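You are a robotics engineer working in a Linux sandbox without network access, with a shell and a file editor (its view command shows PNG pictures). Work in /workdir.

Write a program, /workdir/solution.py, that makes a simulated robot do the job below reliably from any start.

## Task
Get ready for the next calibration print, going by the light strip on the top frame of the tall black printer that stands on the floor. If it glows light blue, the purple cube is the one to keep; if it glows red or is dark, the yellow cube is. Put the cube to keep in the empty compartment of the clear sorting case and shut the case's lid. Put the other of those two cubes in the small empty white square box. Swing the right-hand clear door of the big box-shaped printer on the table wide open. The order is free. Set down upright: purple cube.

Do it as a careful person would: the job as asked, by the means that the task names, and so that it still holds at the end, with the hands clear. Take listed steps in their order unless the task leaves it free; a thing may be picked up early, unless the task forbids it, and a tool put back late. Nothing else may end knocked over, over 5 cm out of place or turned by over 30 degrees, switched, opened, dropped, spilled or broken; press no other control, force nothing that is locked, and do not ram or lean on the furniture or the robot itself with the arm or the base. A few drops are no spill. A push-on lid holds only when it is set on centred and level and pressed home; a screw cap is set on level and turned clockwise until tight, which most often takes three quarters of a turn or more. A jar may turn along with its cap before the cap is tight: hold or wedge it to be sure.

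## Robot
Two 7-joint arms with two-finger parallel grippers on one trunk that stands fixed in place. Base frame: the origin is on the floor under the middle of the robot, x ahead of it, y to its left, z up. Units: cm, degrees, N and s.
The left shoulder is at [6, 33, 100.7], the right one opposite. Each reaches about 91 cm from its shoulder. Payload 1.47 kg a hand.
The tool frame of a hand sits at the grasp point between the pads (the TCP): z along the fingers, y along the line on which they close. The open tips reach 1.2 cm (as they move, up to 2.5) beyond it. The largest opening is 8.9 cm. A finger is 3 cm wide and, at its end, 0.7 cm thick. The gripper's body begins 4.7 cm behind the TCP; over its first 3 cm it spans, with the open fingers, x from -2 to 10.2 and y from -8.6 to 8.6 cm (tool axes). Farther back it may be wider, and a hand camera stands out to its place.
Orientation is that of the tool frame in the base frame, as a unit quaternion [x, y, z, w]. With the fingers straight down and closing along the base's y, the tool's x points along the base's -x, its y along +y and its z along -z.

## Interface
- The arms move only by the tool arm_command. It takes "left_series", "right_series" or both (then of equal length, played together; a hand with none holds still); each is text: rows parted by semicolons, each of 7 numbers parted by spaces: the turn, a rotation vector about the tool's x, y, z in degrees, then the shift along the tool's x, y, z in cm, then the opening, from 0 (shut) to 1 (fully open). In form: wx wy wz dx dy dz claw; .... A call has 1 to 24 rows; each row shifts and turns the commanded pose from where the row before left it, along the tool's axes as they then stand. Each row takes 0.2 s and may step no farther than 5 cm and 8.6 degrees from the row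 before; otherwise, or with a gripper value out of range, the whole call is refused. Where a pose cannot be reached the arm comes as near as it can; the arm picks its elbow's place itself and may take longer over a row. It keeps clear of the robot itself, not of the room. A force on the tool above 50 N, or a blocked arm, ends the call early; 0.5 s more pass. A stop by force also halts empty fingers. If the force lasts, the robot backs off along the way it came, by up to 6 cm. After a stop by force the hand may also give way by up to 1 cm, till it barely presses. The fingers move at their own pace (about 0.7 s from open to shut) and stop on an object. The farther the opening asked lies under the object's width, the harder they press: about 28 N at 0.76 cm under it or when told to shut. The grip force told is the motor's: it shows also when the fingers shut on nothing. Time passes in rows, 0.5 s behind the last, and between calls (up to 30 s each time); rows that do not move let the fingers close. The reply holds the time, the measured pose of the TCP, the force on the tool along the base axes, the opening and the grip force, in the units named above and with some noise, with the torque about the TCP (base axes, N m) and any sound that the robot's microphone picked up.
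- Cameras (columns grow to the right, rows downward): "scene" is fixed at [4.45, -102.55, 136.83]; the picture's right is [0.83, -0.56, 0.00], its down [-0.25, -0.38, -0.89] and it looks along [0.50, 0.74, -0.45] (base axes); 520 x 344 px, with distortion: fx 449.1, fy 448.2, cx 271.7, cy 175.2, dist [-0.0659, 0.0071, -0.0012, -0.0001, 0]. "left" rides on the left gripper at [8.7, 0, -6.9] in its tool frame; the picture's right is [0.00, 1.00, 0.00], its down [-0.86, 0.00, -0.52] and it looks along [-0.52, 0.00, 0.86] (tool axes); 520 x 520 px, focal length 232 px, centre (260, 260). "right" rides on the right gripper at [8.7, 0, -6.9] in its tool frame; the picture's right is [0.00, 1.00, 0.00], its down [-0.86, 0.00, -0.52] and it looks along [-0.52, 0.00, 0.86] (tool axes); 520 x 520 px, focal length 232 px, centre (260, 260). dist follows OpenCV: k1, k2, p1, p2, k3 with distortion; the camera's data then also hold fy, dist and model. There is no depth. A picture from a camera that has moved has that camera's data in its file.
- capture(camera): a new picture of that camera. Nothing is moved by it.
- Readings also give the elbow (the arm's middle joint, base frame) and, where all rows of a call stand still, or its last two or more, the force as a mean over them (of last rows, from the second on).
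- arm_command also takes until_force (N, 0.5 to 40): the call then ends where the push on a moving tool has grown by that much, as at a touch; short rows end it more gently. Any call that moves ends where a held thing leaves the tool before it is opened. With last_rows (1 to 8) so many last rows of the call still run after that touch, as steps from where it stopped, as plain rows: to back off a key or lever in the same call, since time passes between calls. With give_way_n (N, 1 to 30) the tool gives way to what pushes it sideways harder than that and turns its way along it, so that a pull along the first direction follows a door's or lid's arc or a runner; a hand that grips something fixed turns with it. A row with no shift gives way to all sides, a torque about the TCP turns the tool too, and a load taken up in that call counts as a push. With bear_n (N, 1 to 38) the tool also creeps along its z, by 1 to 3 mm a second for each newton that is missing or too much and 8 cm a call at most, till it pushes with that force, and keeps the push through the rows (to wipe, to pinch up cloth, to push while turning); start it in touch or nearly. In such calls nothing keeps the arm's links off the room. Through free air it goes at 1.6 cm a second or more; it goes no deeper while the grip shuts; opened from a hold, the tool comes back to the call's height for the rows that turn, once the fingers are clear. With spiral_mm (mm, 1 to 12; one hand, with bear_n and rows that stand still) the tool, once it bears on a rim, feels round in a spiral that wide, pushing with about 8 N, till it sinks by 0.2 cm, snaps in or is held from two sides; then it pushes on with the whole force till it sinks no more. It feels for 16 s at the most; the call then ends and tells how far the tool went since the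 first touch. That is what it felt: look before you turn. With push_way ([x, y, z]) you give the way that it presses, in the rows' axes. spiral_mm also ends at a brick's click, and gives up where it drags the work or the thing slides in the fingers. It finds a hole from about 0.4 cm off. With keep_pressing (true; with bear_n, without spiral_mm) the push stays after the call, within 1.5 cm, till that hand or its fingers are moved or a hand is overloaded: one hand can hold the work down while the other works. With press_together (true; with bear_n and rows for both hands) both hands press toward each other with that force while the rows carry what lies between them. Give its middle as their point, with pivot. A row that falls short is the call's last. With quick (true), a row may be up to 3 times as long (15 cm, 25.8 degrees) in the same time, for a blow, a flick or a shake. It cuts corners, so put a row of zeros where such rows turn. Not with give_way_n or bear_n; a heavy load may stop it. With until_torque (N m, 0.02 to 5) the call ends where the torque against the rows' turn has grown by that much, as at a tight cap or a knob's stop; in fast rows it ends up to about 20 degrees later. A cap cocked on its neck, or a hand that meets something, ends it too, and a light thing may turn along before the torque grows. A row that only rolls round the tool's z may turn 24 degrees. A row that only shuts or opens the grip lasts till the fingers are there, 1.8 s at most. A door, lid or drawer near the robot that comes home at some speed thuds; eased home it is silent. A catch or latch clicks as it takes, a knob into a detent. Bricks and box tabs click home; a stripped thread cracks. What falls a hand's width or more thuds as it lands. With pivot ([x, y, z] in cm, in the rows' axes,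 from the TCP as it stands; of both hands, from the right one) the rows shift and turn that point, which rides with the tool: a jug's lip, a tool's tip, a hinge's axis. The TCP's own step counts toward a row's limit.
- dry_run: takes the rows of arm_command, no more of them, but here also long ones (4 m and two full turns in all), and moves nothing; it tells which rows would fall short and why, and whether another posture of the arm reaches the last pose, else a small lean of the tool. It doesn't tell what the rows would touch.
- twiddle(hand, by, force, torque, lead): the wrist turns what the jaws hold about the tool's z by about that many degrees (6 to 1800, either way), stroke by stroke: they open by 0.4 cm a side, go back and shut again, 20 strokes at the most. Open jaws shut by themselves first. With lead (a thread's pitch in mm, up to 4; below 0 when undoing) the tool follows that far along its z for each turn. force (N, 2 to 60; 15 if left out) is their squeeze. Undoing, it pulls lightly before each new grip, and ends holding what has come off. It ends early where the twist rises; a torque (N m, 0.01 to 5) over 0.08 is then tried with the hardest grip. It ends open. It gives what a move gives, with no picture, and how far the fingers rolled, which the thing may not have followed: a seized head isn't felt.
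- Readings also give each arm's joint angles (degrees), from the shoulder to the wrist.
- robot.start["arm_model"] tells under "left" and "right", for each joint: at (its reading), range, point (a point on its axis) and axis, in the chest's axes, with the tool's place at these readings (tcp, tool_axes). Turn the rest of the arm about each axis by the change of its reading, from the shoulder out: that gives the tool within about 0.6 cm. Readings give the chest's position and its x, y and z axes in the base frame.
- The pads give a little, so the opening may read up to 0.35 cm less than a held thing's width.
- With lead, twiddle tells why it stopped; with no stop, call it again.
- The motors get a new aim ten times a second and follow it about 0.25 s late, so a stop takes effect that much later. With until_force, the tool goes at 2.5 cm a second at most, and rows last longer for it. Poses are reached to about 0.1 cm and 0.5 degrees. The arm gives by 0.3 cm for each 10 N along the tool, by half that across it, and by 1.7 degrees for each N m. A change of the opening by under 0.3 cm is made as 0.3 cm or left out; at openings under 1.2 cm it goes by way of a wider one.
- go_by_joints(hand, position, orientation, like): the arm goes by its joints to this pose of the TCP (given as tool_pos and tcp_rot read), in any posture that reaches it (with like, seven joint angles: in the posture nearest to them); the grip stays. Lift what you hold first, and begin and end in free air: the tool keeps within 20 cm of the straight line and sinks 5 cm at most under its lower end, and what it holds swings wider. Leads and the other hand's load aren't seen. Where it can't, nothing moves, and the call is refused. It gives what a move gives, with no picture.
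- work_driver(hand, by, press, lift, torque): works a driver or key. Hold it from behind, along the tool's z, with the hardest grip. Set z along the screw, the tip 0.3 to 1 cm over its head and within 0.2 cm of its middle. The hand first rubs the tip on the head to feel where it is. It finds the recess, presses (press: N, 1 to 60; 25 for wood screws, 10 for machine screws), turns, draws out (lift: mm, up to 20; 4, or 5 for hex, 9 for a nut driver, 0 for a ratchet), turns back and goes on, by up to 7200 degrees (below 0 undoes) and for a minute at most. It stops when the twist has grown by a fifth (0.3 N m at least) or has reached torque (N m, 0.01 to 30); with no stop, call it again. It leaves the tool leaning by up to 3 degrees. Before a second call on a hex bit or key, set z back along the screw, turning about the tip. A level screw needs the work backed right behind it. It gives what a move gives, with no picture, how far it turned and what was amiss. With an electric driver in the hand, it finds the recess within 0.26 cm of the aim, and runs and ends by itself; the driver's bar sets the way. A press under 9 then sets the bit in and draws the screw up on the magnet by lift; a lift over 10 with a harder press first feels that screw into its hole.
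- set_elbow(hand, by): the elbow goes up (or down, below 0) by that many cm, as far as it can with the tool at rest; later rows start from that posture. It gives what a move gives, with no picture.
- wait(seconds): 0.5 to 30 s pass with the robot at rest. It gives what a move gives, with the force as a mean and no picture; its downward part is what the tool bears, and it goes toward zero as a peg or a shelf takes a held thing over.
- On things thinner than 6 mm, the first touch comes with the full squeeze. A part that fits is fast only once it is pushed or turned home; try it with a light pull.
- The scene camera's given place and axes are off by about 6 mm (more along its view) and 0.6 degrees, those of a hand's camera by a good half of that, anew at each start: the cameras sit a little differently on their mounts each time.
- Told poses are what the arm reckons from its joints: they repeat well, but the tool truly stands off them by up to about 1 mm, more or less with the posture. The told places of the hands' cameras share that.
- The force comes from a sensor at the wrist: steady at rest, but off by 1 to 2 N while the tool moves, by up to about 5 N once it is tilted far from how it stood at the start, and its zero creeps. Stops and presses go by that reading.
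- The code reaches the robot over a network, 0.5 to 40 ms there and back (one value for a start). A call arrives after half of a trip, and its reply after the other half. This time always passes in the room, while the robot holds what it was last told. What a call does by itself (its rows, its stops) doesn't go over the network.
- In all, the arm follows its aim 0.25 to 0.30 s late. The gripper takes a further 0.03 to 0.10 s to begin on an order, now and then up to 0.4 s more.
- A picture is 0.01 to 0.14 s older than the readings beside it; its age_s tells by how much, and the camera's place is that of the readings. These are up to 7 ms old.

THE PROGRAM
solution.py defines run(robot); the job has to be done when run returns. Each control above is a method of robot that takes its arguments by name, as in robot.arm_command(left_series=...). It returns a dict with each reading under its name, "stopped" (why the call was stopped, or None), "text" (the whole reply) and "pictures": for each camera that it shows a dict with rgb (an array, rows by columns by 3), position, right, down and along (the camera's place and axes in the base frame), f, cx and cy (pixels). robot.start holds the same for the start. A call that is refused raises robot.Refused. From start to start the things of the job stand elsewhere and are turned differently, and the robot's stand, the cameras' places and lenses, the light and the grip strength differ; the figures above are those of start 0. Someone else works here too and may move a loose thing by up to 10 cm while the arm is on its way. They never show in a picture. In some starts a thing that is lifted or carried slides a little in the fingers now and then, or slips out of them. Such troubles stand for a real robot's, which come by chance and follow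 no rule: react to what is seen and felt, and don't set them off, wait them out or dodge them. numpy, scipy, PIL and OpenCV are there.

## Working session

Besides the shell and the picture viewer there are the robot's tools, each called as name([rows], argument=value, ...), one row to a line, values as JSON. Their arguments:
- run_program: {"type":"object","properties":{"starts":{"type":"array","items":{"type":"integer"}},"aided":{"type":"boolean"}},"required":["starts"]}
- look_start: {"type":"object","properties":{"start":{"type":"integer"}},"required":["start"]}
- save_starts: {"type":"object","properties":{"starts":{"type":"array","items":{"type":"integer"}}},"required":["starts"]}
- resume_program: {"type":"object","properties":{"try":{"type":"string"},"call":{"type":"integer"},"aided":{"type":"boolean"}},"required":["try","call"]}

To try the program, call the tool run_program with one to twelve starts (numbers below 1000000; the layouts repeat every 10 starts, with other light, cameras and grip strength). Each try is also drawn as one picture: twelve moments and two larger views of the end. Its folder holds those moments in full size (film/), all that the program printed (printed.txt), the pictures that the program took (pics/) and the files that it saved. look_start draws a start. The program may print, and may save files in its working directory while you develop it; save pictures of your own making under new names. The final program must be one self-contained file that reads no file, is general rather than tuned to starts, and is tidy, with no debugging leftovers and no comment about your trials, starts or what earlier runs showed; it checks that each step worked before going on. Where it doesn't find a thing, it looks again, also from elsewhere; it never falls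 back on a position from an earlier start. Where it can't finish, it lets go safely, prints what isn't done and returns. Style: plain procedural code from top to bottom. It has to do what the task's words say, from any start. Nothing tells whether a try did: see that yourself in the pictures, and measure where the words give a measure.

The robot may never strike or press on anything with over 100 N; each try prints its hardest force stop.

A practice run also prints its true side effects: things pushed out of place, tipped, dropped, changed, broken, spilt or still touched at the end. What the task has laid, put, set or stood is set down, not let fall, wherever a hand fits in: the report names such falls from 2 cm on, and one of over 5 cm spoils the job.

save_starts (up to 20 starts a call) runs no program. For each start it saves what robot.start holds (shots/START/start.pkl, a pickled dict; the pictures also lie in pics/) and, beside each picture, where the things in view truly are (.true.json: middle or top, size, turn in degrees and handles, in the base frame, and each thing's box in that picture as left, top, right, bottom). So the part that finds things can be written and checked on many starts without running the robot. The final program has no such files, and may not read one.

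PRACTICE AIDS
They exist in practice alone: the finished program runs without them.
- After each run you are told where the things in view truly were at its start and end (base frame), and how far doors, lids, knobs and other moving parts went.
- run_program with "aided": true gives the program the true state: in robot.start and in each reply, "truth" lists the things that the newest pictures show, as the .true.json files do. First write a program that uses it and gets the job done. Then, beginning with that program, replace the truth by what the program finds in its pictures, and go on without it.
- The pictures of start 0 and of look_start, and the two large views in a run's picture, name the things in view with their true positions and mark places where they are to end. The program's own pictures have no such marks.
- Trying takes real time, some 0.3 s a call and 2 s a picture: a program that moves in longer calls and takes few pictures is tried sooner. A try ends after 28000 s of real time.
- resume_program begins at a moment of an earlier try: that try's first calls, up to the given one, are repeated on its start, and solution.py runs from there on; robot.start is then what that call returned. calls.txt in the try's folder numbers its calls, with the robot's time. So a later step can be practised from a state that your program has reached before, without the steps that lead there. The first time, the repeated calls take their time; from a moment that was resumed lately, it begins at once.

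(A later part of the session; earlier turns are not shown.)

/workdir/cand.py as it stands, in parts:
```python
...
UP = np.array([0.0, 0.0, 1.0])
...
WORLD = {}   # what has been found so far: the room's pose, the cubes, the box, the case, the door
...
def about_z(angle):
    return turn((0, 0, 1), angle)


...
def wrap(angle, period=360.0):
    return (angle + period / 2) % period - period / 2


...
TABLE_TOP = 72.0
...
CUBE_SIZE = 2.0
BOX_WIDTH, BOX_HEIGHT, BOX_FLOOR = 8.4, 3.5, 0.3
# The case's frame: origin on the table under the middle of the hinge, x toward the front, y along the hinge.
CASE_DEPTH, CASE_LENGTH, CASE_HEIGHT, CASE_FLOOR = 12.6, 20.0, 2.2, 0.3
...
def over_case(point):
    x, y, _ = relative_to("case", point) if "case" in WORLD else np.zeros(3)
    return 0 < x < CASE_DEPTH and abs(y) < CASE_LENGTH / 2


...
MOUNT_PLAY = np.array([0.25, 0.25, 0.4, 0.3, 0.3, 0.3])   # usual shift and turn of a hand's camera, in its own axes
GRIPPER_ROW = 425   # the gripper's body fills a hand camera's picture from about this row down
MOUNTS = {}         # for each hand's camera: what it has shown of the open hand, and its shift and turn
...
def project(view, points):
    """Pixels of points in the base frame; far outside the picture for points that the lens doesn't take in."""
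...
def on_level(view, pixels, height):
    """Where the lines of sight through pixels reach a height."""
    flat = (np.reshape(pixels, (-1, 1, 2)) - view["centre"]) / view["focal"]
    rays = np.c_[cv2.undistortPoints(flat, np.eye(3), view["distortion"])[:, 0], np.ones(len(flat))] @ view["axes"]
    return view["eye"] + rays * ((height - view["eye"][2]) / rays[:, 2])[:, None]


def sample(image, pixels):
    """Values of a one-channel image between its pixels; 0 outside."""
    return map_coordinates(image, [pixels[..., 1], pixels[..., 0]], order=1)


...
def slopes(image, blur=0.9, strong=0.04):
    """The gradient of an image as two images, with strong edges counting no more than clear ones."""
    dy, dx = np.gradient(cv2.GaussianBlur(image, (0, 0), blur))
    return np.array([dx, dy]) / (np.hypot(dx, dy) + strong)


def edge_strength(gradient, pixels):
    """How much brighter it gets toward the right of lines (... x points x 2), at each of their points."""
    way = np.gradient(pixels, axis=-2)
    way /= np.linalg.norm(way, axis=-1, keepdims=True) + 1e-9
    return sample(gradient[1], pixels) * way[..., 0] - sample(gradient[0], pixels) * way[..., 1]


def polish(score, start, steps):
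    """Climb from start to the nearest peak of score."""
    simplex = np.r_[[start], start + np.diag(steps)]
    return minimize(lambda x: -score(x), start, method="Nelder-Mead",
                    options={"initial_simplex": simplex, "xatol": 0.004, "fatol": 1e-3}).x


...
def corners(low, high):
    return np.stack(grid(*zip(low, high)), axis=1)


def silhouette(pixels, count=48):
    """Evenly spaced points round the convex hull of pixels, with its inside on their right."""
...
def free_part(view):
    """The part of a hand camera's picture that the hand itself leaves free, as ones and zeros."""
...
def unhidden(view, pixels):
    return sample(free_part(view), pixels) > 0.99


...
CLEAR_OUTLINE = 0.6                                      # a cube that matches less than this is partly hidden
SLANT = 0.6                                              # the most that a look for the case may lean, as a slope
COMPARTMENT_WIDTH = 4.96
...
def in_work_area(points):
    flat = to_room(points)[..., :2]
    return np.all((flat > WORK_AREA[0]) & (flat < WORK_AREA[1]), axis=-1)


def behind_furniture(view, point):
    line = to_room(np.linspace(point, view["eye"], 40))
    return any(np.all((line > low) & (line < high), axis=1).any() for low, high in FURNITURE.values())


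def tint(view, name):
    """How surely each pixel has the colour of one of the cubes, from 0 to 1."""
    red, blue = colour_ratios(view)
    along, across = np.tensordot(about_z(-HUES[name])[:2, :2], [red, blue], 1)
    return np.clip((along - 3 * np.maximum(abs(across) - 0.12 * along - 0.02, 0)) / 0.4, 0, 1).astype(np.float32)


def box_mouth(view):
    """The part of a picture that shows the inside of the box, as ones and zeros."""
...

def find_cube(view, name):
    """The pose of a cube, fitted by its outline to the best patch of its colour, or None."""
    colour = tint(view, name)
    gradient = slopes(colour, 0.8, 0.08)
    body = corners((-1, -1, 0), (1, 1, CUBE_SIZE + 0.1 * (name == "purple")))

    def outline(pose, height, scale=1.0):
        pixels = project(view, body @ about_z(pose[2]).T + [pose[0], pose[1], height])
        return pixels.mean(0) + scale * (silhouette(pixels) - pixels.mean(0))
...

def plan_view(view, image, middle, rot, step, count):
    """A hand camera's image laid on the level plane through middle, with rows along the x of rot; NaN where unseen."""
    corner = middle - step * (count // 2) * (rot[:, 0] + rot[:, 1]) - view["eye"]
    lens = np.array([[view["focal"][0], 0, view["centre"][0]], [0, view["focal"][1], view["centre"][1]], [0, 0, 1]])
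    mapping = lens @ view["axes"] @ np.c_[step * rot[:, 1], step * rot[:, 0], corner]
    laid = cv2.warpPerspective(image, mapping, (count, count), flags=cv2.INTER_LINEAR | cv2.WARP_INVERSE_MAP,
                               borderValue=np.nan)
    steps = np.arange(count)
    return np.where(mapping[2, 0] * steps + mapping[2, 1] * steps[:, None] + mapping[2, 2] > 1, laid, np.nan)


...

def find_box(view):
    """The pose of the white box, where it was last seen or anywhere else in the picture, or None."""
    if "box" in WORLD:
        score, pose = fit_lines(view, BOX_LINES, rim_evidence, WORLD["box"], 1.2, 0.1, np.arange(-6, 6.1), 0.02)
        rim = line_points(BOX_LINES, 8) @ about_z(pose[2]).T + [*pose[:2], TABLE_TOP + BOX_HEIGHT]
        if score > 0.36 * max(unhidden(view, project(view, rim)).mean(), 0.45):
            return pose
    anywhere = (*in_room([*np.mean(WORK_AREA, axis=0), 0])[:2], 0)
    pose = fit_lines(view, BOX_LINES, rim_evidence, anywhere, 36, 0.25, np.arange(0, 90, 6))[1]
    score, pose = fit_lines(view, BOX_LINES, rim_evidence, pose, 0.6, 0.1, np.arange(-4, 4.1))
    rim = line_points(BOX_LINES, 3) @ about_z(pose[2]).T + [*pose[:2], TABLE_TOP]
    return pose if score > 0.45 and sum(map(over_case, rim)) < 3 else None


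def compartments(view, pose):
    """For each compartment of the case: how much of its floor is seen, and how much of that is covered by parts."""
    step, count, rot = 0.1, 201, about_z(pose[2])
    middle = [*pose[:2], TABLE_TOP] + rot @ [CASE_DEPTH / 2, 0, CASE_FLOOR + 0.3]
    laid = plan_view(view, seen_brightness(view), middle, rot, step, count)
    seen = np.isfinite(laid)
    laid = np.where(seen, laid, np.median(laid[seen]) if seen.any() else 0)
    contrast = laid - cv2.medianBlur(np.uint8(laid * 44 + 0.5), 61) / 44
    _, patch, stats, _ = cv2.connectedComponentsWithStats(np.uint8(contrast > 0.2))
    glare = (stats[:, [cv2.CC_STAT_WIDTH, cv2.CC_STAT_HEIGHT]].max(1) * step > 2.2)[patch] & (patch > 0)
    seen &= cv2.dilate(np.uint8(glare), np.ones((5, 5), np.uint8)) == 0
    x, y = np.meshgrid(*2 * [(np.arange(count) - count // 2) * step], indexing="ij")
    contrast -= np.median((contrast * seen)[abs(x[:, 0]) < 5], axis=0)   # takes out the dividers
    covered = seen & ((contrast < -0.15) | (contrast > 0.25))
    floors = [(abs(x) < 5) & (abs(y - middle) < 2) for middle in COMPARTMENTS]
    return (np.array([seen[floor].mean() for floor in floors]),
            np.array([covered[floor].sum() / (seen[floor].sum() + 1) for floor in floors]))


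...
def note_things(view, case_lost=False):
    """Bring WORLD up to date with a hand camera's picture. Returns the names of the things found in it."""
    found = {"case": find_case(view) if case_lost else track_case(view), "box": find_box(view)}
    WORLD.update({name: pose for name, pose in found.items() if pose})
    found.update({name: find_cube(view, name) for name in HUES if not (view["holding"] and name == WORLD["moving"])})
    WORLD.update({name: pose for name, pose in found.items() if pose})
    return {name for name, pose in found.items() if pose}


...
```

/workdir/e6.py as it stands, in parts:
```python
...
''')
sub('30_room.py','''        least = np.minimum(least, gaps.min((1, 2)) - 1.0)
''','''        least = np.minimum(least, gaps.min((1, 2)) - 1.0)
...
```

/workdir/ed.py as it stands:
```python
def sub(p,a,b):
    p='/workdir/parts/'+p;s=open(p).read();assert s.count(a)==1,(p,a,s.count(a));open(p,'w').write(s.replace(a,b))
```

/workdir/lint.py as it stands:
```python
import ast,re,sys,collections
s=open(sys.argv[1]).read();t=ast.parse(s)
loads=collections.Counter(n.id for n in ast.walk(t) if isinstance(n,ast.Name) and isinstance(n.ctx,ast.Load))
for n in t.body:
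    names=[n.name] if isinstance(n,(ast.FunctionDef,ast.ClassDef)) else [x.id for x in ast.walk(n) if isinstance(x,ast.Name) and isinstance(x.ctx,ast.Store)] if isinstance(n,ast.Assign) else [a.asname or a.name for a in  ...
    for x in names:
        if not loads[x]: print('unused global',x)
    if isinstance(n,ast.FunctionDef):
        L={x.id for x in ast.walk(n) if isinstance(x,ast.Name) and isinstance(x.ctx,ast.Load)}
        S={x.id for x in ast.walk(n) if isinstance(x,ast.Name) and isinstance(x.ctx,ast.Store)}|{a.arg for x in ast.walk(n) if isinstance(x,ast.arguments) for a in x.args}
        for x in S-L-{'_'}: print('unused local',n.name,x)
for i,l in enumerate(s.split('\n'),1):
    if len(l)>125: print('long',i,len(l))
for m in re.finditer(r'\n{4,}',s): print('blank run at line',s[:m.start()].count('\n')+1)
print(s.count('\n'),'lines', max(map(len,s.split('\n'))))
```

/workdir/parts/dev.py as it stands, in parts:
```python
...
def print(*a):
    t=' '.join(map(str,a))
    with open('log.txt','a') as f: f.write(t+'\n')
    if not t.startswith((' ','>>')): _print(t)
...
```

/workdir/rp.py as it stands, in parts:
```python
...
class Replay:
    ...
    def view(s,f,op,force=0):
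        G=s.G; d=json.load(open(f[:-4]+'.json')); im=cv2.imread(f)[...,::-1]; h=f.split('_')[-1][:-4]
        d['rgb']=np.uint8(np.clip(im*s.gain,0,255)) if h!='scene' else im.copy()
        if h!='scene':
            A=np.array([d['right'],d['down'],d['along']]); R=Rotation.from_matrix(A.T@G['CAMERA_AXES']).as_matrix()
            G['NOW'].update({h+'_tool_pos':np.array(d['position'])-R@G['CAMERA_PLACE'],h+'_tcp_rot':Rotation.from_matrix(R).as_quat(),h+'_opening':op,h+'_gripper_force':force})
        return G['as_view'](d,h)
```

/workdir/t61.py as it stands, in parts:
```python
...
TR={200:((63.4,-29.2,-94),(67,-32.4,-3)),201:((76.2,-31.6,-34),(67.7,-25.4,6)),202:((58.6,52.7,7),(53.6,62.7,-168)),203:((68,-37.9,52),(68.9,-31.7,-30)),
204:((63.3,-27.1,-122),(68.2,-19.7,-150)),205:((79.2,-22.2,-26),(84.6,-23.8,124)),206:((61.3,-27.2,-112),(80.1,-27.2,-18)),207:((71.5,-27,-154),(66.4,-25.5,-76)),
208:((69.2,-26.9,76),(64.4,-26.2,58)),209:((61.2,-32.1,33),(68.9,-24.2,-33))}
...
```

```bash
cd /workdir && cp -r parts parts_v2 && python - <<'E'
import re
s=open('parts/57_things.py').read()
a=s.index('def find_cube(view, name):'); b=s.index('def plan_view(')
s=s[:a]+'''def patches(view, colour, width, height):
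    """The middles of the patches of a colour that suit a thing of this size, each as a place and as a pixel."""
    _, _, stats, middles = cv2.connectedComponentsWithStats(np.uint8((colour > 0.55) & (free_part(view) > 0)))
    for area, middle in zip(stats[1:, cv2.CC_STAT_AREA], middles[1:]):
        spot = on_level(view, middle, TABLE_TOP + height / 2)[0]
        depth = (spot - view["eye"]) @ view["axes"][2]
        size = area * (depth / view["focal"][0] / width) ** 2
        if 3 < depth < 60 and 0.3 < size < 4 and in_work_area(spot) and not behind_furniture(view, spot):
            yield spot, middle


def fit_outline(view, colour, gradients, body, spot, window):
    """The pose near spot in which a body's outline best fits a patch of colour, with its score; 0 if it is no patch.

    gradients run from coarse to fine, and only edges inside the window count.
    """
    def outline(pose, scale=1.0):
        pixels = project(view, body @ about_z(pose[2]).T + [pose[0], pose[1], TABLE_TOP])
        return pixels.mean(0) + scale * (silhouette(pixels) - pixels.mean(0))

    def match(pose, gradient):
        pixels = outline(pose)
        return (edge_strength(gradient, pixels) * sample(window, pixels)).mean()

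    poses = [[*spot[:2], yaw] for yaw in (0, 30, 60)]
    for gradient in gradients:
        poses = [polish(lambda p: match(p, gradient), pose, [0.4, 0.4, 12]) for pose in poses]
    score, pose = max((match(pose, gradients[-1]), tuple(pose)) for pose in poses)
    inside, outside = (sample(colour, outline(pose, scale)).mean() for scale in (0.6, 1.5))
    return score * (inside - outside > 0.3), pose


def find_cube(view, name):
    """The pose of a cube, fitted by its outline to the best patch of its colour, or None."""
    colour, mouth, found = tint(view, name), box_mouth(view), [(0, ())]
    gradients = [slopes(colour, 0.8, 0.08)]
    body = corners((-1, -1, 0), (1, 1, CUBE_SIZE + 0.1 * (name == "purple")))
    for spot, middle in patches(view, colour, CUBE_SIZE, CUBE_SIZE):
        floor, window = CASE_FLOOR * over_case(spot), free_part(view)
        if sample(mouth, middle[None])[0] > 0.5:
            floor, window = BOX_FLOOR, window * mouth
            spot = on_level(view, middle, TABLE_TOP + floor + 0.8 * CUBE_SIZE)[0]
        found.append(fit_outline(view, colour, gradients, body + floor * UP, spot, window))
    score, pose = max(found)
    if score < 0.35:
        return None
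    agrees = name in WORLD and np.linalg.norm(np.subtract(pose, WORLD[name])[:2]) < 2.5
    return WORLD[name] if score < CLEAR_OUTLINE and agrees and name != WORLD.get("moving") else pose


'''+s[b:]
a=s.index('def find_box(view):'); b=s.index('def compartments(')
old=s[a:b]
new=old.replace('def find_box(view):\n    """The pose of the white box, where','def box_by_rim(view):\n    """The pose of the white box by its rim, where')
new+='''def box_by_outline(view):
    """The pose of the box in a picture so bright that it shows as one white patch without a rim, or None."""
    white = np.clip((view["rgb"].min(2).astype(np.float32) - 200) / 55, 0, 1)
    gradients = [slopes(view["brightness"], blur, 0.04 / blur) for blur in (5, 1)]
    ring = about_z(np.arange(7.5, 360, 15))[:, :, 0]
    rim = np.sign(ring) * (BOX_WIDTH / 2 - BOX_CORNER) + BOX_CORNER * ring
    body = np.r_[rim + BOX_HEIGHT * UP, 0.96 * rim]
    score, pose = max([(0, ())] + [fit_outline(view, white, gradients, body, spot, free_part(view))
                                   for spot, _ in patches(view, white, BOX_WIDTH, BOX_HEIGHT)])
    return pose if score > 0.4 and not over_case([*pose[:2], TABLE_TOP]) else None


'''
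s=s[:a]+new+s[b:]
s=s.replace('"box": find_box(view)}','"box": box_by_outline(view) or box_by_rim(view)}')
open('parts/57_things.py','w').write(s)
from ed import sub
sub('30_room.py','BOX_WIDTH, BOX_HEIGHT, BOX_FLOOR = 8.4, 3.5, 0.3','BOX_WIDTH, BOX_HEIGHT, BOX_FLOOR, BOX_CORNER = 8.4, 3.5, 0.3, 2.0')
E
cat parts/[1-9]*.py > cand.py; python lint.py cand.py; grep -n find_box cand.py parts/dev.py
cat > t66.py <<'E'
from rp import *
from multiprocessing import Pool
import sys
BOX={0:(86.3,-32.1,-116),1:(87.8,-25.6,157),2:(69.1,72.3,166),3:(77.2,-37.2,20),4:(85.9,-23,87),5:(91.9,-34.5,-98),6:(84.1,-19.9,95),7:(86.9,-25.8,27),8:(87.7,-22.7,115),9:(83.8,-30.1,177)}
RUNS=[f'runs/027_start{k}' for k in (200,201,202,203,204,205,206,207,208)]+[f'runs/028_start{k}' for k in (311,313,314,315,316,318)]
GAINS=(1,1.25,1.5,1.75,2,2.4)
def err(p,t): return None if p is None else (float(np.hypot(p[0]-t[0],p[1]-t[1])),abs((p[2]-t[2]+45)%90-45))
def one(a):
    run,g=a; R=Replay(run,g);G,W=R.G,R.W;t=BOX[int(run[-1])];out=[]
    R.view(R.files[0],8.89)
    for n,op,force in((1,8.89,0),(2,3.4,0),(3,1.9,20),(4,4.4,0)):
        v=R.view(R.files[n],op,force)
        if n>1: W['box']=t
        out.append((err(G['box_by_outline'](v),t),err(G['box_by_rim'](v),t)))
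    return out
if __name__=='__main__':
    jobs=[(r,g) for g in GAINS for r in RUNS]
    with Pool(4) as P: res=P.map(one,jobs)
    for g in GAINS:
        for n,lab in enumerate(('search','at cube','over box','after')):
            rr=[r[n] for r,j in zip(res,jobs) if j[1]==g]
            f=lambda k:[x[k] for x in rr if x[k]]
            d=lambda e:'%2d max %.2f %2.0fdeg'%(len(e),max([x[0] for x in e],default=0),max([x[1] for x in e],default=0))
            print(g,'%-8s outline'%lab,d(f(0)),'| rim',d(f(1)),'| either',sum(bool(x[0] or x[1]) for x in rr),'of',len(rr))
E
time python t66.py
```

```text
unused local rim_evidence _away
unused global run
1863 lines 125
1 search   outline  0 max 0.00  0deg | rim 15 max 0.57  2deg | either 15 of 15
1 at cube  outline  0 max 0.00  0deg | rim 11 max 1.10  5deg | either 11 of 15
1 over box outline  0 max 0.00  0deg | rim 15 max 0.30  2deg | either 15 of 15
1 after    outline  0 max 0.00  0deg | rim 15 max 0.40  3deg | either 15 of 15
1.25 search   outline  0 max 0.00  0deg | rim 15 max 0.54  2deg | either 15 of 15
1.25 at cube  outline  0 max 0.00  0deg | rim  9 max 1.10  6deg | either 9 of 15
1.25 over box outline  0 max 0.00  0deg | rim 15 max 0.30  2deg | either 15 of 15
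1.25 after    outline  0 max 0.00  0deg | rim 15 max 0.40  2deg | either 15 of 15
1.5 search   outline 10 max 0.45  1deg | rim  4 max 0.28  1deg | either 12 of 15
1.5 at cube  outline  1 max 0.09  0deg | rim  5 max 1.10  2deg | either 5 of 15
1.5 over box outline  0 max 0.00  0deg | rim 14 max 0.30  2deg | either 14 of 15
1.5 after    outline  1 max 0.22  1deg | rim 14 max 0.41  2deg | either 15 of 15
1.75 search   outline 15 max 0.45  2deg | rim  0 max 0.00  0deg | either 15 of 15
1.75 at cube  outline  6 max 0.81 27deg | rim  2 max 1.12  3deg | either 7 of 15
1.75 over box outline  6 max 0.22  1deg | rim 14 max 0.40  4deg | either 15 of 15
1.75 after    outline  2 max 0.22  1deg | rim 12 max 0.50  2deg | either 13 of 15
2 search   outline  0 max 0.00  0deg | rim  3 max 0.38  2deg | either 3 of 15
2 at cube  outline  0 max 0.00  0deg | rim  2 max 0.91  2deg | either 2 of 15
2 over box outline  0 max 0.00  0deg | rim  0 max 0.00  0deg | either 0 of 15
2 after    outline  0 max 0.00  0deg | rim  1 max 0.42  2deg | either 1 of 15
2.4 search   outline 15 max 0.45  1deg | rim  0 max 0.00  0deg | either 15 of 15
2.4 at cube  outline  6 max 0.29  1deg | rim  0 max 0.00  0deg | either 6 of 15
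2.4 over box outline  6 max 0.22  1deg | rim  1 max 0.22  1deg | either 7 of 15
2.4 after    outline  8 max 0.22  1deg | rim  3 max 0.20  3deg | either 11 of 15
real	4m48.679s
user	8m54.743s
sys	0m21.803s
```

```bash
cd /workdir && python - <<'E'
s=open('parts/57_things.py').read()
a=s.index('def fit_outline('); b=s.index('def plan_view(')
s=s[:a]+'''def outline(view, body, pose, scale=1.0):
    """Pixels round a convex body that stands on the table in a pose."""
    pixels = project(view, body @ about_z(pose[2]).T + [pose[0], pose[1], TABLE_TOP])
    return pixels.mean(0) + scale * (silhouette(pixels) - pixels.mean(0))


def fit_outline(view, gradients, window, body, spot):
    """The score and the pose near spot at which a body's outline best meets the edges that lie in the window.

    The gradients are used in turn, from coarse to fine.
    """
    def match(pose, gradient):
        pixels = outline(view, body, pose)
        return (edge_strength(gradient, pixels) * sample(window, pixels)).mean()

    poses = [[*spot[:2], yaw] for yaw in (0, 30, 60)]
    for gradient in gradients:
        poses = [polish(lambda p: match(p, gradient), pose, [0.4, 0.4, 12]) for pose in poses]
    return max((match(pose, gradients[-1]), tuple(pose)) for pose in poses)


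def find_cube(view, name):
    """The pose of a cube, fitted by its outline to the best patch of its colour, or None."""
    colour, mouth, found = tint(view, name), box_mouth(view), []
    gradients = [slopes(colour, 0.8, 0.08)]
    for spot, middle in patches(view, colour, CUBE_SIZE, CUBE_SIZE):
        floor, window = CASE_FLOOR * over_case(spot), free_part(view)
        if sample(mouth, middle[None])[0] > 0.5:
            floor, window = BOX_FLOOR, window * mouth
            spot = on_level(view, middle, TABLE_TOP + floor + 0.8 * CUBE_SIZE)[0]
        body = corners((-1, -1, 0), (1, 1, CUBE_SIZE + 0.1 * (name == "purple"))) + floor * UP
        score, pose = fit_outline(view, gradients, window, body, spot)
        inside, outside = (sample(colour, outline(view, body, pose, scale)).mean() for scale in (0.6, 1.5))
        if score > 0.35 and inside - outside > 0.3:
            found.append((score, pose))
    if not found:
        return None
    score, pose = max(found)
    agrees = name in WORLD and np.linalg.norm(np.subtract(pose, WORLD[name])[:2]) < 2.5
    return WORLD[name] if score < CLEAR_OUTLINE and agrees and name != WORLD.get("moving") else pose


'''+s[b:]
a=s.index('def box_by_outline('); b=s.index('def compartments(')
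s=s[:a]+'''def box_by_outline(view):
    """The pose of the box in a picture so bright that it shows as one white patch without a rim, or None."""
    spots = [spot for level in (205, 240)
             for spot, _ in patches(view, view["rgb"].min(2) > level, BOX_WIDTH, BOX_HEIGHT) if not over_case(spot)]
    if not spots:
        return None
    gradients = [slopes(view["brightness"], blur, 0.04 / blur) for blur in (5, 1)]
    ring = about_z(np.arange(7.5, 360, 15))[:, :, 0]
    rim = np.sign(ring) * (BOX_WIDTH / 2 - BOX_CORNER) + BOX_CORNER * ring
    body = np.r_[rim + BOX_HEIGHT * UP, 0.96 * rim]
    score, pose = max(fit_outline(view, gradients, free_part(view), body, spot)
                      for spot in spots + ([WORLD["box"]] if "box" in WORLD else []))
    seen = unhidden(view, outline(view, body, pose)).mean()
    WORLD["dbg"] = score, seen, pose
    return pose if score > 0.5 * max(seen, 0.5) else None


'''+s[b:]
s=s.replace('box_by_outline(view) or box_by_rim(view)','box_by_rim(view) or box_by_outline(view)')
open('parts/57_things.py','w').write(s)
E
cat parts/[1-9]*.py > cand.py
cat > t67.py <<'E'
from t66 import *
import pickle
GAINS=(1.0,1.35,1.5,1.7,2.0,2.4)
def one(a):
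    run,g=a; R=Replay(run,g);G,W=R.G,R.W;t=BOX[int(run[-1])];out=[]
    R.view(R.files[0],8.89)
    for n,op,force in((1,8.89,0),(2,3.4,0),(3,1.9,20),(4,4.4,0),(5,3.4,0),(6,1.9,20),(7,4.4,0),(8,0,20)):
        v=R.view(R.files[n],op,force)
        if n>1: W['box']=t
        W.pop('dbg',None); G['box_by_outline'](v)
        if 'dbg' in W: s,seen,p=W['dbg']; out.append((run[-3:],g,n,s,seen,*err(p,t)))
    return out
if __name__=='__main__':
    with Pool(4) as P: res=sum(P.map(one,[(r,g) for g in GAINS for r in RUNS]),[])
    pickle.dump(res,open('o67.pkl','wb'))
    for g in GAINS:
        print(g,' '.join('n%d: %d/%d'%(n,sum(r[3]>0.5*max(r[4],.5) and r[5]<.7 for r in res if r[1]==g and r[2]==n),sum(1 for r in res if r[1]==g and r[2]==n)) for n in range(1,9)))
    bad=sorted([r for r in res if r[5]>.7 or r[6]>8],key=lambda r:-r[3]/max(r[4],.5))
    for r in bad[:10]: print('bad',r[:3],np.array(r[3:]),'%.2f'%(r[3]/max(r[4],.5)))
    for n in (1,3):
        x=np.array([(r[3]/max(r[4],.5),r[4]) for r in res if r[2]==n and r[5]<.7 and r[1]>1.4]); print(n,'good ratio pct',np.percentile(x[:,0],[0,5,25,50]),'seen',np.percentile(x[:,1],[0,25,50]))
E
OMP_NUM_THREADS=1 python t67.py
```

```text
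1.0 n1: 0/2 n2: 0/0 n3: 0/0 n4: 0/0 n5: 0/0 n6: 0/0 n7: 0/0 n8: 0/0
1.35 n1: 13/15 n2: 5/5 n3: 1/1 n4: 1/1 n5: 2/3 n6: 0/4 n7: 0/4 n8: 8/9
1.5 n1: 15/15 n2: 8/8 n3: 1/1 n4: 2/2 n5: 4/5 n6: 0/9 n7: 1/9 n8: 13/14
1.7 n1: 15/15 n2: 9/12 n3: 12/12 n4: 11/12 n5: 8/10 n6: 1/12 n7: 1/14 n8: 13/14
2.0 n1: 15/15 n2: 11/14 n3: 14/15 n4: 14/15 n5: 11/14 n6: 1/14 n7: 1/14 n8: 13/14
2.4 n1: 15/15 n2: 10/15 n3: 13/15 n4: 12/14 n5: 11/14 n6: 0/15 n7: 0/15 n8: 11/15
bad ('316', 1.5, 2) [0.29 0.48 0.03 8.48] 0.59
bad ('204', 1.7, 2) [ 0.59  1.    0.8  27.41] 0.59
bad ('314', 2.0, 2) [ 0.29  0.62 37.04 15.69] 0.47
bad ('200', 2.4, 2) [ 0.22  0.5   4.54 16.35] 0.44
bad ('205', 2.4, 8) [0.39 0.9  0.37 8.59] 0.43
bad ('314', 1.7, 2) [ 0.24  0.77 40.48 38.54] 0.31
bad ('208', 2.0, 8) [ 0.19  0.62 41.   27.81] 0.31
bad ('202', 1.7, 5) [ 0.15  0.46 34.   16.1 ] 0.30
bad ('202', 2.0, 5) [ 0.16  0.56 32.89 14.94] 0.28
bad ('313', 1.7, 6) [ 0.18  0.67 34.05 15.82] 0.27
1 good ratio pct [0.61 0.7  0.77 0.81] seen [0.94 1.   1.  ]
3 good ratio pct [0.35 0.44 0.71 0.78] seen [0.54 0.71 0.79]
```

```bash
cd /workdir && python - <<'E'
from ed import sub
sub('57_things.py','''    score, pose = max(fit_outline(view, gradients, free_part(view), body, spot)
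                      for spot in spots + ([WORLD["box"]] if "box" in WORLD else []))
    seen = unhidden(view, outline(view, body, pose)).mean()
    WORLD["dbg"] = score, seen, pose
    return pose if score > 0.5 * max(seen, 0.5) else None
''','''    last = [WORLD["box"]] if "box" in WORLD else []
    score, pose = max(fit_outline(view, gradients, free_part(view), body, spot) for spot in spots + last)
    agrees = any(np.hypot(x - pose[0], y - pose[1]) < 1.2 and abs(wrap(yaw - pose[2], 90)) < 6 for x, y, yaw in last)
    seen = max(unhidden(view, outline(view, body, pose)).mean(), 0.5)
    return pose if score > (0.4 if agrees else 0.62) * seen else None
''')
E
cat parts/[1-9]*.py > cand.py; python lint.py cand.py
cat > t68.py <<'E'
from t66 import *
from t61 import TR
import pickle,collections
GAINS=(0.55,1.0,1.5,2.0,2.4)
RUNS=[f'runs/027_start{k}' for k in (200,201,202,204,206,207)]+[f'runs/028_start{k}' for k in (311,313,315,318)]
def one(a):
    run,g=a; R=Replay(run,g);G,W=R.G,R.W;l=int(run[-1]);t=BOX[l];P,Y=TR[200+l];o={}
    o['room']=R.match>1.5
    o['strip']=G['strip_colour'](R.view(R.files[0],8.89))=='light blue'
    def ok(n,f,t,tol=.7): return n in f and np.hypot(W[n][0]-t[0],W[n][1]-t[1])<tol
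    f=G['note_things'](R.view(R.files[1],8.89),True)
    o.update({'s.case':'case' in f,'s.box':ok('box',f,t),'s.purple':ok('purple',f,P),'s.yellow':ok('yellow',f,Y)})
    if 'case' not in f or 'box' not in f:
        R1=Replay(run,1.0);R1.view(R1.files[0],8.89);R1.G['note_things'](R1.view(R1.files[1],8.89),True)
        W.update({k:R1.W[k] for k in('case','compartment','box') if k not in W and k in R1.W})
    if 'case' not in W: return o
    o['comp']=abs(W['compartment']-2.48)<.1 or abs(W['compartment']+2.48)<.1
    o['at.yellow']=ok('yellow',G['note_things'](R.view(R.files[2],3.4)),Y,.45)
    o['over.box']=G['sees_target'](R.view(R.files[3],1.9,20),'box')
    o['in.box']='yellow' in G['note_things'](R.view(R.files[4],4.4)) and G['is_placed']('yellow','box')
    W['moving']='purple'
    o['at.purple']=ok('purple',G['note_things'](R.view(R.files[5],3.4)),P,.45)
    o['over.case']=G['sees_target'](R.view(R.files[6],1.9,20),'case')
    v=R.view(R.files[7],4.4)
    o['in.case']='purple' in G['note_things'](v) and G['is_placed']('purple','case')
    o['ring']=G['face_marking'](v,np.eye(3))==2
    o['lid']=bool(G['track_case'](R.view(R.files[8],0,20),faint=.1))
    o['handle']=G['door_as_thought'](R.view(R.files[9],5)) and W['door']==0
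    o['box.end']=np.hypot(W['box'][0]-t[0],W['box'][1]-t[1])<1.2
    return o
if __name__=='__main__':
    jobs=[(r,g) for g in GAINS for r in RUNS]
    with Pool(4) as P: res=P.map(one,jobs)
    for g in GAINS:
        c=collections.defaultdict(list)
        for o,j in zip(res,jobs):
            if j[1]==g:
                for k,v in o.items():
                    if not v: c[k].append(j[0][-3:])
        print(g,'FAILS',dict(c))
E
OMP_NUM_THREADS=1 timeout 570 python t68.py
```

```text
unused local rim_evidence _away
unused global run
1871 lines 125
0.55 FAILS {'strip': ['206'], 'at.yellow': ['315'], 'in.box': ['315'], 'over.case': ['315'], 'in.case': ['315'], 'ring': ['315'], 'lid': ['315']}
1.0 FAILS {'at.yellow': ['315'], 'in.box': ['315'], 'over.case': ['315'], 'in.case': ['315'], 'ring': ['315'], 'lid': ['315']}
1.5 FAILS {'s.case': ['200', '201', '204', '313', '315', '318'], 'at.yellow': ['315'], 'in.box': ['315'], 'over.case': ['315'], 'in.case': ['315'], 'ring': ['315'], 'lid': ['315']}
2.0 FAILS {'s.case': ['200', '201', '202', '204', '206', '207', '311', '313', '315', '318'], 's.purple': ['202', '204', '207'], 'at.yellow': ['315'], 'in.box': ['315'], 'over.case': ['315'], 'in.case': ['315'], 'ring': ['315'], 'lid': ['315']}
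2.4 FAILS {'s.case': ['200', '201', '202', '204', '206', '207', '311', '313', '315', '318'], 's.yellow': ['200', '313'], 's.purple': ['202', '204', '207'], 'at.purple': ['207', '311'], 'lid': ['311', '315'], 'at.yellow': ['315'], 'in.box': ['315'], 'over.case': ['315'], 'in.case': ['315'], 'ring': ['315']}
```

```bash
cd /workdir && cat > t69.py <<'E'
from rp import *
from multiprocessing import Pool
import sys
def truecase(G):
    # compartment top (67.5,-50.8), turned -114 in layout 0 == room frame
    yaw=G['WORLD']['room'][2]-114-90; p=G['in_room']([67.5,-50.8,0])
    return p,yaw
def one(a):
    run,g,idx=a; R=Replay(run,g);G,W=R.G,R.W;out=[]
    R.view(R.files[0],8.89)
    for n in idx:
        v=R.view(R.files[n],8.89); W.pop('compartment',None)
        pose=G['find_case'](v); p,yaw=truecase(G); rot=G['about_z'](yaw)
        best=max(G['fit_lines'](v,G['CASE_LINES'],G['wall_evidence'],(*(p-rot@[6.3,2.48,0])[:2],yaw),1.5,.1,np.arange(-3,3.1)) for _ in [0])
        seen,cov=G['compartments'](v,best[1])
        e=None if pose is None else round(float(np.linalg.norm((np.array([*pose[:2],0])+G['about_z'](pose[2])@[6.3,W['compartment'],0]-p)[:2])),1)
        pu=G['find_cube'](v,'purple'); ye=G['find_cube'](v,'yellow'); bx=G['box_by_rim'](v) or G['box_by_outline'](v)
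        out.append(f"{run[-3:]} g{g} n{n} err {e} walls {best[0]:.2f} seen {seen.round(1)} cov {(100*cov).round(0)} {'P' if pu else '-'}{'Y' if ye else '-'}{'B' if bx else '-'}")
    return out
if __name__=='__main__':
    jobs=[('runs/028_start310',1.0,range(k,k+3)) for k in (1,4,7,10)]+[(f'runs/027_start{k}',g,[1]) for g in (1.0,1.5,2.0) for k in (200,202,204,207)]
    with Pool(4) as P: print('\n'.join(sum(P.map(one,jobs),[])))
E
OMP_NUM_THREADS=1 python t69.py
```

```text
310 g1.0 n1 err None walls 0.34 seen [1. 1. 1. 1.] cov [9. 0. 0. 8.] PYB
310 g1.0 n2 err None walls 0.43 seen [1.  1.  1.  0.9] cov [13.  0.  0. 17.] -YB
310 g1.0 n3 err None walls 0.39 seen [1. 1. 1. 1.] cov [14.  0.  0. 10.] PYB
310 g1.0 n4 err None walls 0.36 seen [1.  1.  0.8 0.4] cov [6. 1. 0. 6.] PYB
310 g1.0 n5 err None walls 0.40 seen [1. 1. 1. 1.] cov [ 9.  0.  0. 15.] PYB
310 g1.0 n6 err 0.9 walls 0.32 seen [0.7 0.8 1.  0.8] cov [7. 5. 0. 5.] PYB
310 g1.0 n7 err None walls 0.38 seen [1.  1.  1.  0.9] cov [11.  0.  0. 14.] PYB
310 g1.0 n8 err None walls 0.48 seen [1. 1. 1. 1.] cov [12.  0.  0. 15.] PYB
310 g1.0 n9 err None walls 0.44 seen [1. 1. 1. 1.] cov [15.  0.  0. 11.] -YB
310 g1.0 n10 err None walls 0.31 seen [1.  1.  0.7 0. ] cov [ 6.  2.  0. 15.] -YB
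310 g1.0 n11 err None walls 0.35 seen [1.  1.  1.  0.9] cov [ 9.  2.  0. 18.] PYB
310 g1.0 n12 err 0.8 walls 0.30 seen [0.9 1.  0.8 0.2] cov [8. 9. 0. 5.] PYB
200 g1.0 n1 err 0.3 walls 0.39 seen [0.9 0.7 0.7 0.7] cov [19.  8.  0. 20.] PYB
202 g1.0 n1 err 0.4 walls 0.42 seen [0.7 0.7 0.7 0.7] cov [19.  7.  0. 17.] PYB
204 g1.0 n1 err 0.3 walls 0.36 seen [0.9 0.7 0.7 0.7] cov [17.  8.  0. 16.] PYB
207 g1.0 n1 err 0.3 walls 0.39 seen [0.8 0.7 0.7 0.8] cov [14.  8.  0. 11.] PYB
200 g1.5 n1 err None walls 0.37 seen [0.9 0.9 1.  0.8] cov [20.  2.  0. 21.] PYB
202 g1.5 n1 err 0.4 walls 0.39 seen [0.8 0.7 0.7 0.8] cov [20.  5.  0. 19.] PYB
204 g1.5 n1 err None walls 0.35 seen [0.9 1.  1.  0.9] cov [17.  0.  0. 15.] PYB
207 g1.5 n1 err 0.1 walls 0.39 seen [0.8 0.7 0.7 0.8] cov [15.  5.  0. 13.] PYB
200 g2.0 n1 err None walls 0.35 seen [1. 1. 1. 1.] cov [18.  0.  0. 17.] PYB
202 g2.0 n1 err None walls 0.36 seen [1. 1. 1. 1.] cov [18.  2.  0. 20.] -YB
204 g2.0 n1 err None walls 0.30 seen [1. 1. 1. 1.] cov [13.  0.  0. 10.] -YB
207 g2.0 n1 err None walls 0.38 seen [1. 1. 1. 1.] cov [11.  0.  0. 10.] -YB
```

```bash
cd /workdir && python - <<'E'
from ed import sub
sub('57_things.py','''    contrast = laid - cv2.medianBlur(np.uint8(laid * 44 + 0.5), 61) / 44
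    _, patch, stats, _ = cv2.connectedComponentsWithStats(np.uint8(contrast > 0.2))
''','''    level = cv2.medianBlur(np.uint8(laid * 44 + 0.5), 61) / 44
    contrast, bright = laid - level, np.clip(0.55 * (FULL_WHITE - level), 0.04, 0.25)
    _, patch, stats, _ = cv2.connectedComponentsWithStats(np.uint8(contrast > 0.8 * bright))
''')
sub('57_things.py','''    seen &= cv2.dilate(np.uint8(glare), np.ones((5, 5), np.uint8)) == 0
''','''    seen &= (cv2.dilate(np.uint8(glare), np.ones((5, 5), np.uint8)) == 0) & (level < FULL_WHITE - 0.05)
''')
sub('57_things.py','(contrast > 0.25))','(contrast > bright))')
sub('50_see.py','''GRIPPER_ROW = 425 ''','''FULL_WHITE = np.log(255 + 12)   # the most brightness that a picture can show
GRIPPER_ROW = 425 ''')
E
grep -n -B3 -A3 "^FULL_WHITE" parts/50_see.py; cat parts/[1-9]*.py > cand.py; python lint.py cand.py; OMP_NUM_THREADS=1 python t69.py
cat > t70.py <<'E'
from rp import *
R=Replay('runs/028_start310');G,W=R.G,R.W
print(W['room'],R.match,G['MOUNTS']['right']['error'])
for f in R.files[:7]:
    v=R.view(f,8.89);o=[]
    for n,t in(('purple',(63.4,-29.2,-94)),('yellow',(67,-32.4,-3))):
        p=G['find_cube'](v,n); o.append(None if p is None else np.array([p[0]-t[0],p[1]-t[1],G['wrap'](p[2]-t[2],90)]))
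    print(G['MOUNTS']['right']['error'],o)
E
python t70.py
```

```text
9-                         [(1.1, 4.46, 1.14), (-1.1, 4.46, 1.14)], [(-1.45, 4.46, 0.7), (-1.45, 4.46, -2.2)]])
10-BODY_RIM = np.c_[(2.7, 2.64, 2.56, 2.26, 1.78, 1.29), (0, 2.6, 3.3, 4.0, 4.7, 5.3), np.full(6, -4.7)]
11-MOUNT_PLAY = np.array([0.25, 0.25, 0.4, 0.3, 0.3, 0.3])   # usual shift and turn of a hand's camera, in its own axes
12:FULL_WHITE = np.log(255 + 12)   # the most brightness that a picture can show
13-GRIPPER_ROW = 425   # the gripper's body fills a hand camera's picture from about this row down
14-MOUNTS = {}         # for each hand's camera: what it has shown of the open hand, and its shift and turn
15-
unused local rim_evidence _away
unused global run
1873 lines 125
310 g1.0 n1 err 0.8 walls 0.34 seen [0.7 0.5 0.6 0.7] cov [12.  9.  0.  6.] PYB
310 g1.0 n2 err 0.7 walls 0.43 seen [0.8 0.6 0.7 0.8] cov [15.  7.  0. 19.] -YB
310 g1.0 n3 err 0.6 walls 0.39 seen [0.8 0.5 0.6 0.7] cov [16.  8.  0. 10.] PYB
310 g1.0 n4 err 0.8 walls 0.36 seen [1.  1.  0.8 0.4] cov [7. 9. 0. 6.] PYB
310 g1.0 n5 err 0.6 walls 0.40 seen [1. 1. 1. 1.] cov [ 9. 12.  0. 16.] PYB
310 g1.0 n6 err 0.9 walls 0.32 seen [0.7 0.8 1.  0.8] cov [7. 7. 0. 5.] PYB
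310 g1.0 n7 err 0.7 walls 0.38 seen [0.7 0.7 0.7 0.7] cov [14. 10.  0. 15.] PYB
310 g1.0 n8 err 0.7 walls 0.48 seen [0.8 0.7 0.7 1. ] cov [16. 11.  0. 15.] PYB
310 g1.0 n9 err None walls 0.44 seen [1.  0.6 0.4 0.5] cov [16. 12.  0. 16.] -YB
310 g1.0 n10 err 0.9 walls 0.31 seen [0.9 1.  0.7 0. ] cov [ 8.  9.  0. 15.] -YB
310 g1.0 n11 err None walls 0.35 seen [1.  1.  1.  0.9] cov [ 9. 12.  0. 19.] PYB
310 g1.0 n12 err 0.8 walls 0.30 seen [0.9 1.  0.8 0.2] cov [ 9. 11.  0.  5.] PYB
200 g1.0 n1 err 0.3 walls 0.39 seen [0.9 0.7 0.7 0.7] cov [19.  8.  0. 20.] PYB
202 g1.0 n1 err 0.4 walls 0.42 seen [0.7 0.7 0.7 0.7] cov [19.  7.  0. 17.] PYB
204 g1.0 n1 err 0.3 walls 0.36 seen [0.9 0.7 0.7 0.7] cov [17.  8.  0. 16.] PYB
207 g1.0 n1 err 0.3 walls 0.39 seen [0.8 0.7 0.7 0.8] cov [14.  8.  0. 11.] PYB
200 g1.5 n1 err 0.3 walls 0.37 seen [0.9 0.7 0.7 0.7] cov [19.  7.  0. 21.] PYB
202 g1.5 n1 err 0.4 walls 0.39 seen [0.8 0.7 0.7 0.8] cov [20.  7.  0. 18.] PYB
204 g1.5 n1 err 0.3 walls 0.35 seen [0.8 0.7 0.7 0.7] cov [18.  8.  0. 16.] PYB
207 g1.5 n1 err 0.1 walls 0.39 seen [0.8 0.7 0.7 0.8] cov [15.  8.  0. 13.] PYB
200 g2.0 n1 err None walls 0.35 seen [0.6 0.2 0.  0.1] cov [27.  2.  0. 40.] PYB
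202 g2.0 n1 err None walls 0.36 seen [0.8 0.4 0.4 0.5] cov [22.  8.  1. 29.] -YB
204 g2.0 n1 err None walls 0.30 seen [0.5 0.  0.  0. ] cov [17.  0.  0. 55.] -YB
207 g2.0 n1 err None walls 0.38 seen [0.7 0.3 0.1 0.5] cov [18.  7.  2. 15.] -YB
(np.float64(-0.4471872298123216), np.float64(0.5829388998314009), np.float64(-0.32296774233326775)) 5.268426930792862 [-0.11 -0.62  0.21  0.13  0.2  -0.04]
[-0.07 -0.61  0.24  0.04  0.06  0.2 ] [None, array([-0.41,  0.6 , 12.21])]
[-0.11 -0.59  0.28 -0.03  0.1   0.02] [array([-0.12,  0.42, 11.42]), array([-0.11,  0.34,  2.29])]
[-0.1  -0.6   0.27  0.01  0.06  0.07] [None, array([-0.15,  0.36, -0.76])]
[-0.1  -0.6   0.27  0.01  0.06  0.07] [array([-0.31,  0.38, 12.58]), array([-0.24,  0.41,  2.47])]
[-0.1  -0.6   0.27  0.01  0.06  0.07] [array([0.06, 0.14, 4.9 ]), array([0.02, 0.19, 1.85])]
[-0.1  -0.6   0.27  0.01  0.06  0.07] [array([-0.35,  0.38,  0.05]), array([-0.39,  0.34, -0.43])]
[-0.1  -0.6   0.27  0.01  0.06  0.07] [array([-0.18,  0.22, -0.21]), array([-0.08,  0.17,  0.95])]
```

```bash
cd /workdir && python - <<'E'
from ed import sub
sub('50_see.py','''FULL_WHITE = np.log(255 + 12)   # the most brightness that a picture can show
''','')
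sub('57_things.py','''SLANT = 0.6 ''','''FULL_WHITE = np.log(255 + 12)                            # the brightness of an overexposed pixel
SLANT = 0.6 ''')
E
cat parts/[1-9]*.py > cand.py; python lint.py cand.py; cp cand.py solution.py; cp cand.py final_v3.py; diff final_v2.py solution.py | grep '^>' | awk 'length>127'
```

```text
unused local rim_evidence _away
unused global run
1873 lines 125
```

run_program(starts=[310,105])

```text
start 310: the program ran to its end; ended at 255 s after 134 calls; force stops 0; side effects: none; picture: runs/034_start310/film.png
truly, at the start (base frame, cm): test cube middle [63.4, -29.2, 73.1], turned -94.0 degrees; sorting case compartment top [67.5, -50.8, 72.3], turned -114.0 degrees; sorting case lid middle [75.4, -51.6, 81.0], turned to 100.0 degrees (shut 0.0, open 170.0); test cube middle [67.0, -32.4, 73.0], turned -3.0 degrees; mould box middle [86.3, -32.1, 73.8], turned -116.0 degrees; cube printer right door middle [54.1, -1.0, 103.7], turned to 0.0 degrees (shut 0.0, open 120.0); cube printer left door middle [54.1, 27.7, 103.7], turned to 0.0 degrees (shut 0.0, open 120.0)
truly, at the end (base frame, cm): test cube middle [64.4, -49.4, 73.3], turned -114.0 degrees; sorting case compartment top [67.4, -50.8, 72.3], turned -114.0 degrees; sorting case lid middle [68.2, -48.4, 74.5], turned to 0.9 degrees (shut 0.0, open 170.0); test cube middle [86.9, -32.0, 73.4], turned -75.0 degrees; mould box middle [86.3, -32.1, 73.8], turned -116.0 degrees; cube printer right door middle [38.7, -23.0, 103.7], turned to 114.5 degrees (shut 0.0, open 120.0); cube printer left door middle [54.1, 27.7, 103.7], turned to 0.0 degrees (shut 0.0, open 120.0); delta printer plug middle [49.0, -66.6, 115.9], turned -150.0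 degrees; hanging socket bar middle [50.5, -69.0, 124.5], turned -150.0 degrees
truly, parts that move: sorting case lid turns from 0 (shut) to 170 (open) degrees: 100 at the start, 0.6 to 100 on the way, 0.9 at the end; cube printer right door turns from 0 (shut) to 120 (open) degrees: 0 at the start, 0 to 114.5 on the way, 114.5 at the end; cube printer left door turns from 0 (shut) to 120 (open) degrees: 0 at the start, 0 to 0 on the way, 0 at the end; cube printer bed slides from -40 (shut) to 340 (open) mm: 0.1 at the start, 0.1 to 0.1 on the way, 0.1 at the end
The light strip is light blue, so the purple cube is the one to keep.
The job is done.

start 105: the program ran to its end; ended at 239 s after 126 calls; force stops 0; side effects: none; picture: runs/034_start105/film.png
truly, at the start (base frame, cm): test cube middle [79.2, -22.2, 73.1], turned -26.0 degrees; sorting case compartment top [72.5, -50.8, 72.3], turned -114.0 degrees; sorting case lid middle [80.4, -51.6, 81.0], turned to 100.0 degrees (shut 0.0, open 170.0); test cube middle [84.6, -23.8, 73.0], turned 124.0 degrees; mould box middle [91.9, -34.5, 73.8], turned -98.0 degrees; cube printer right door middle [59.1, -1.0, 103.7], turned to 0.0 degrees (shut 0.0, open 120.0); delta printer plug middle [54.0, -66.6, 115.9], turned -150.0 degrees; hanging socket bar middle [55.5, -69.0, 124.5], turned -150.0 degrees; cube printer left door middle [59.1, 27.7, 103.7], turned to 0.0 degrees (shut 0.0, open 120.0)
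truly, at the end (base frame, cm): test cube middle [70.0, -48.7, 73.3], turned -24.0 degrees; sorting case compartment top [72.5, -50.8, 72.3], turned -114.0 degrees; sorting case lid middle [73.3, -48.4, 74.5], turned to 0.9 degrees (shut 0.0, open 170.0); test cube middle [91.9, -34.6, 73.4], turned 90.0 degrees; mould box middle [91.9, -34.5, 73.8], turned -98.0 degrees; cube printer right door middle [43.8, -23.2, 103.7], turned to 115.5 degrees (shut 0.0, open 120.0); cube printer left door middle [59.1, 27.7, 103.7], turned to 0.0 degrees (shut 0.0, open 120.0); delta printer plug middle [54.0, -66.6, 115.9], turned -150.0 degrees; hanging socket bar middle [55.5, -69.0, 124.5], turned -150.0 degrees
truly, parts that move: sorting case lid turns from 0 (shut) to 170 (open) degrees: 100 at the start, 0.7 to 100 on the way, 0.9 at the end; cube printer right door turns from 0 (shut) to 120 (open) degrees: 0 at the start, 0 to 115.5 on the way, 115.5 at the end; cube printer left door turns from 0 (shut) to 120 (open) degrees: 0 at the start, 0 to 0 on the way, 0 at the end; cube printer bed slides from -40 (shut) to 340 (open) mm: 0.1 at the start, 0.1 to 0.1 on the way, 0.1 at the end
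The light strip is light blue, so the purple cube is the one to keep.
The job is done.
```

```bash
cd /workdir && cat > t71.py <<'E'
from rp import *
from multiprocessing import Pool
import collections,sys
RUNS=sorted(glob.glob('runs/027_*')+glob.glob('runs/028_*'))
def one(run):
    R=Replay(run);G=R.G;o={}
    for g in (0.45,0.55,0.7,1.0,1.5,2.0):
        R.gain=g; v=R.view(R.files[0],8.89); o[g]=G['strip_colour'](v)
    R.gain=1.0; v=R.view(R.files[0],8.89)
    h,s=G['grid'](np.arange(-1.6,1.61,.1),np.linspace(.1,.9,60));E=G['STRIP_ENDS']
    px=G['project'](v,G['in_room'](E[0]+s[:,None]*(E[1]-E[0])+h[:,None]*G['UP'])).reshape(-1,60,2)
    c=np.stack([G['sample'](v['rgb'][...,k].astype(np.float32),px) for k in range(3)],-1)
    peak=c[c[...,1].argmax(0),np.arange(60)]
    return o,np.median(peak,0),np.median(c.reshape(-1,3),0)
if __name__=='__main__':
    with Pool(4) as P: res=P.map(one,RUNS)
    for g in res[0][0]: print(g,collections.Counter(r[0][g] for r in res))
    pk=np.array([r[1] for r in res]);fr=np.array([r[2] for r in res]);print('strip',pk.min(0),np.median(pk,0),pk.max(0),'frame',fr.min(0),np.median(fr,0),fr.max(0))
E
OMP_NUM_THREADS=1 python t71.py
```

```text
0.45 Counter({'dark': 20})
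0.55 Counter({'light blue': 19, 'dark': 1})
0.7 Counter({'light blue': 20})
1.0 Counter({'light blue': 20})
1.5 Counter({'light blue': 20})
2.0 Counter({'light blue': 20})
strip [124.42 226.45 225.64] [146.43 255.   255.  ] [221.53 255.   255.  ] frame [22.69 33.72 40.01] [28.55 42.79 57.  ] [ 67.07  94.03 111.31]
```

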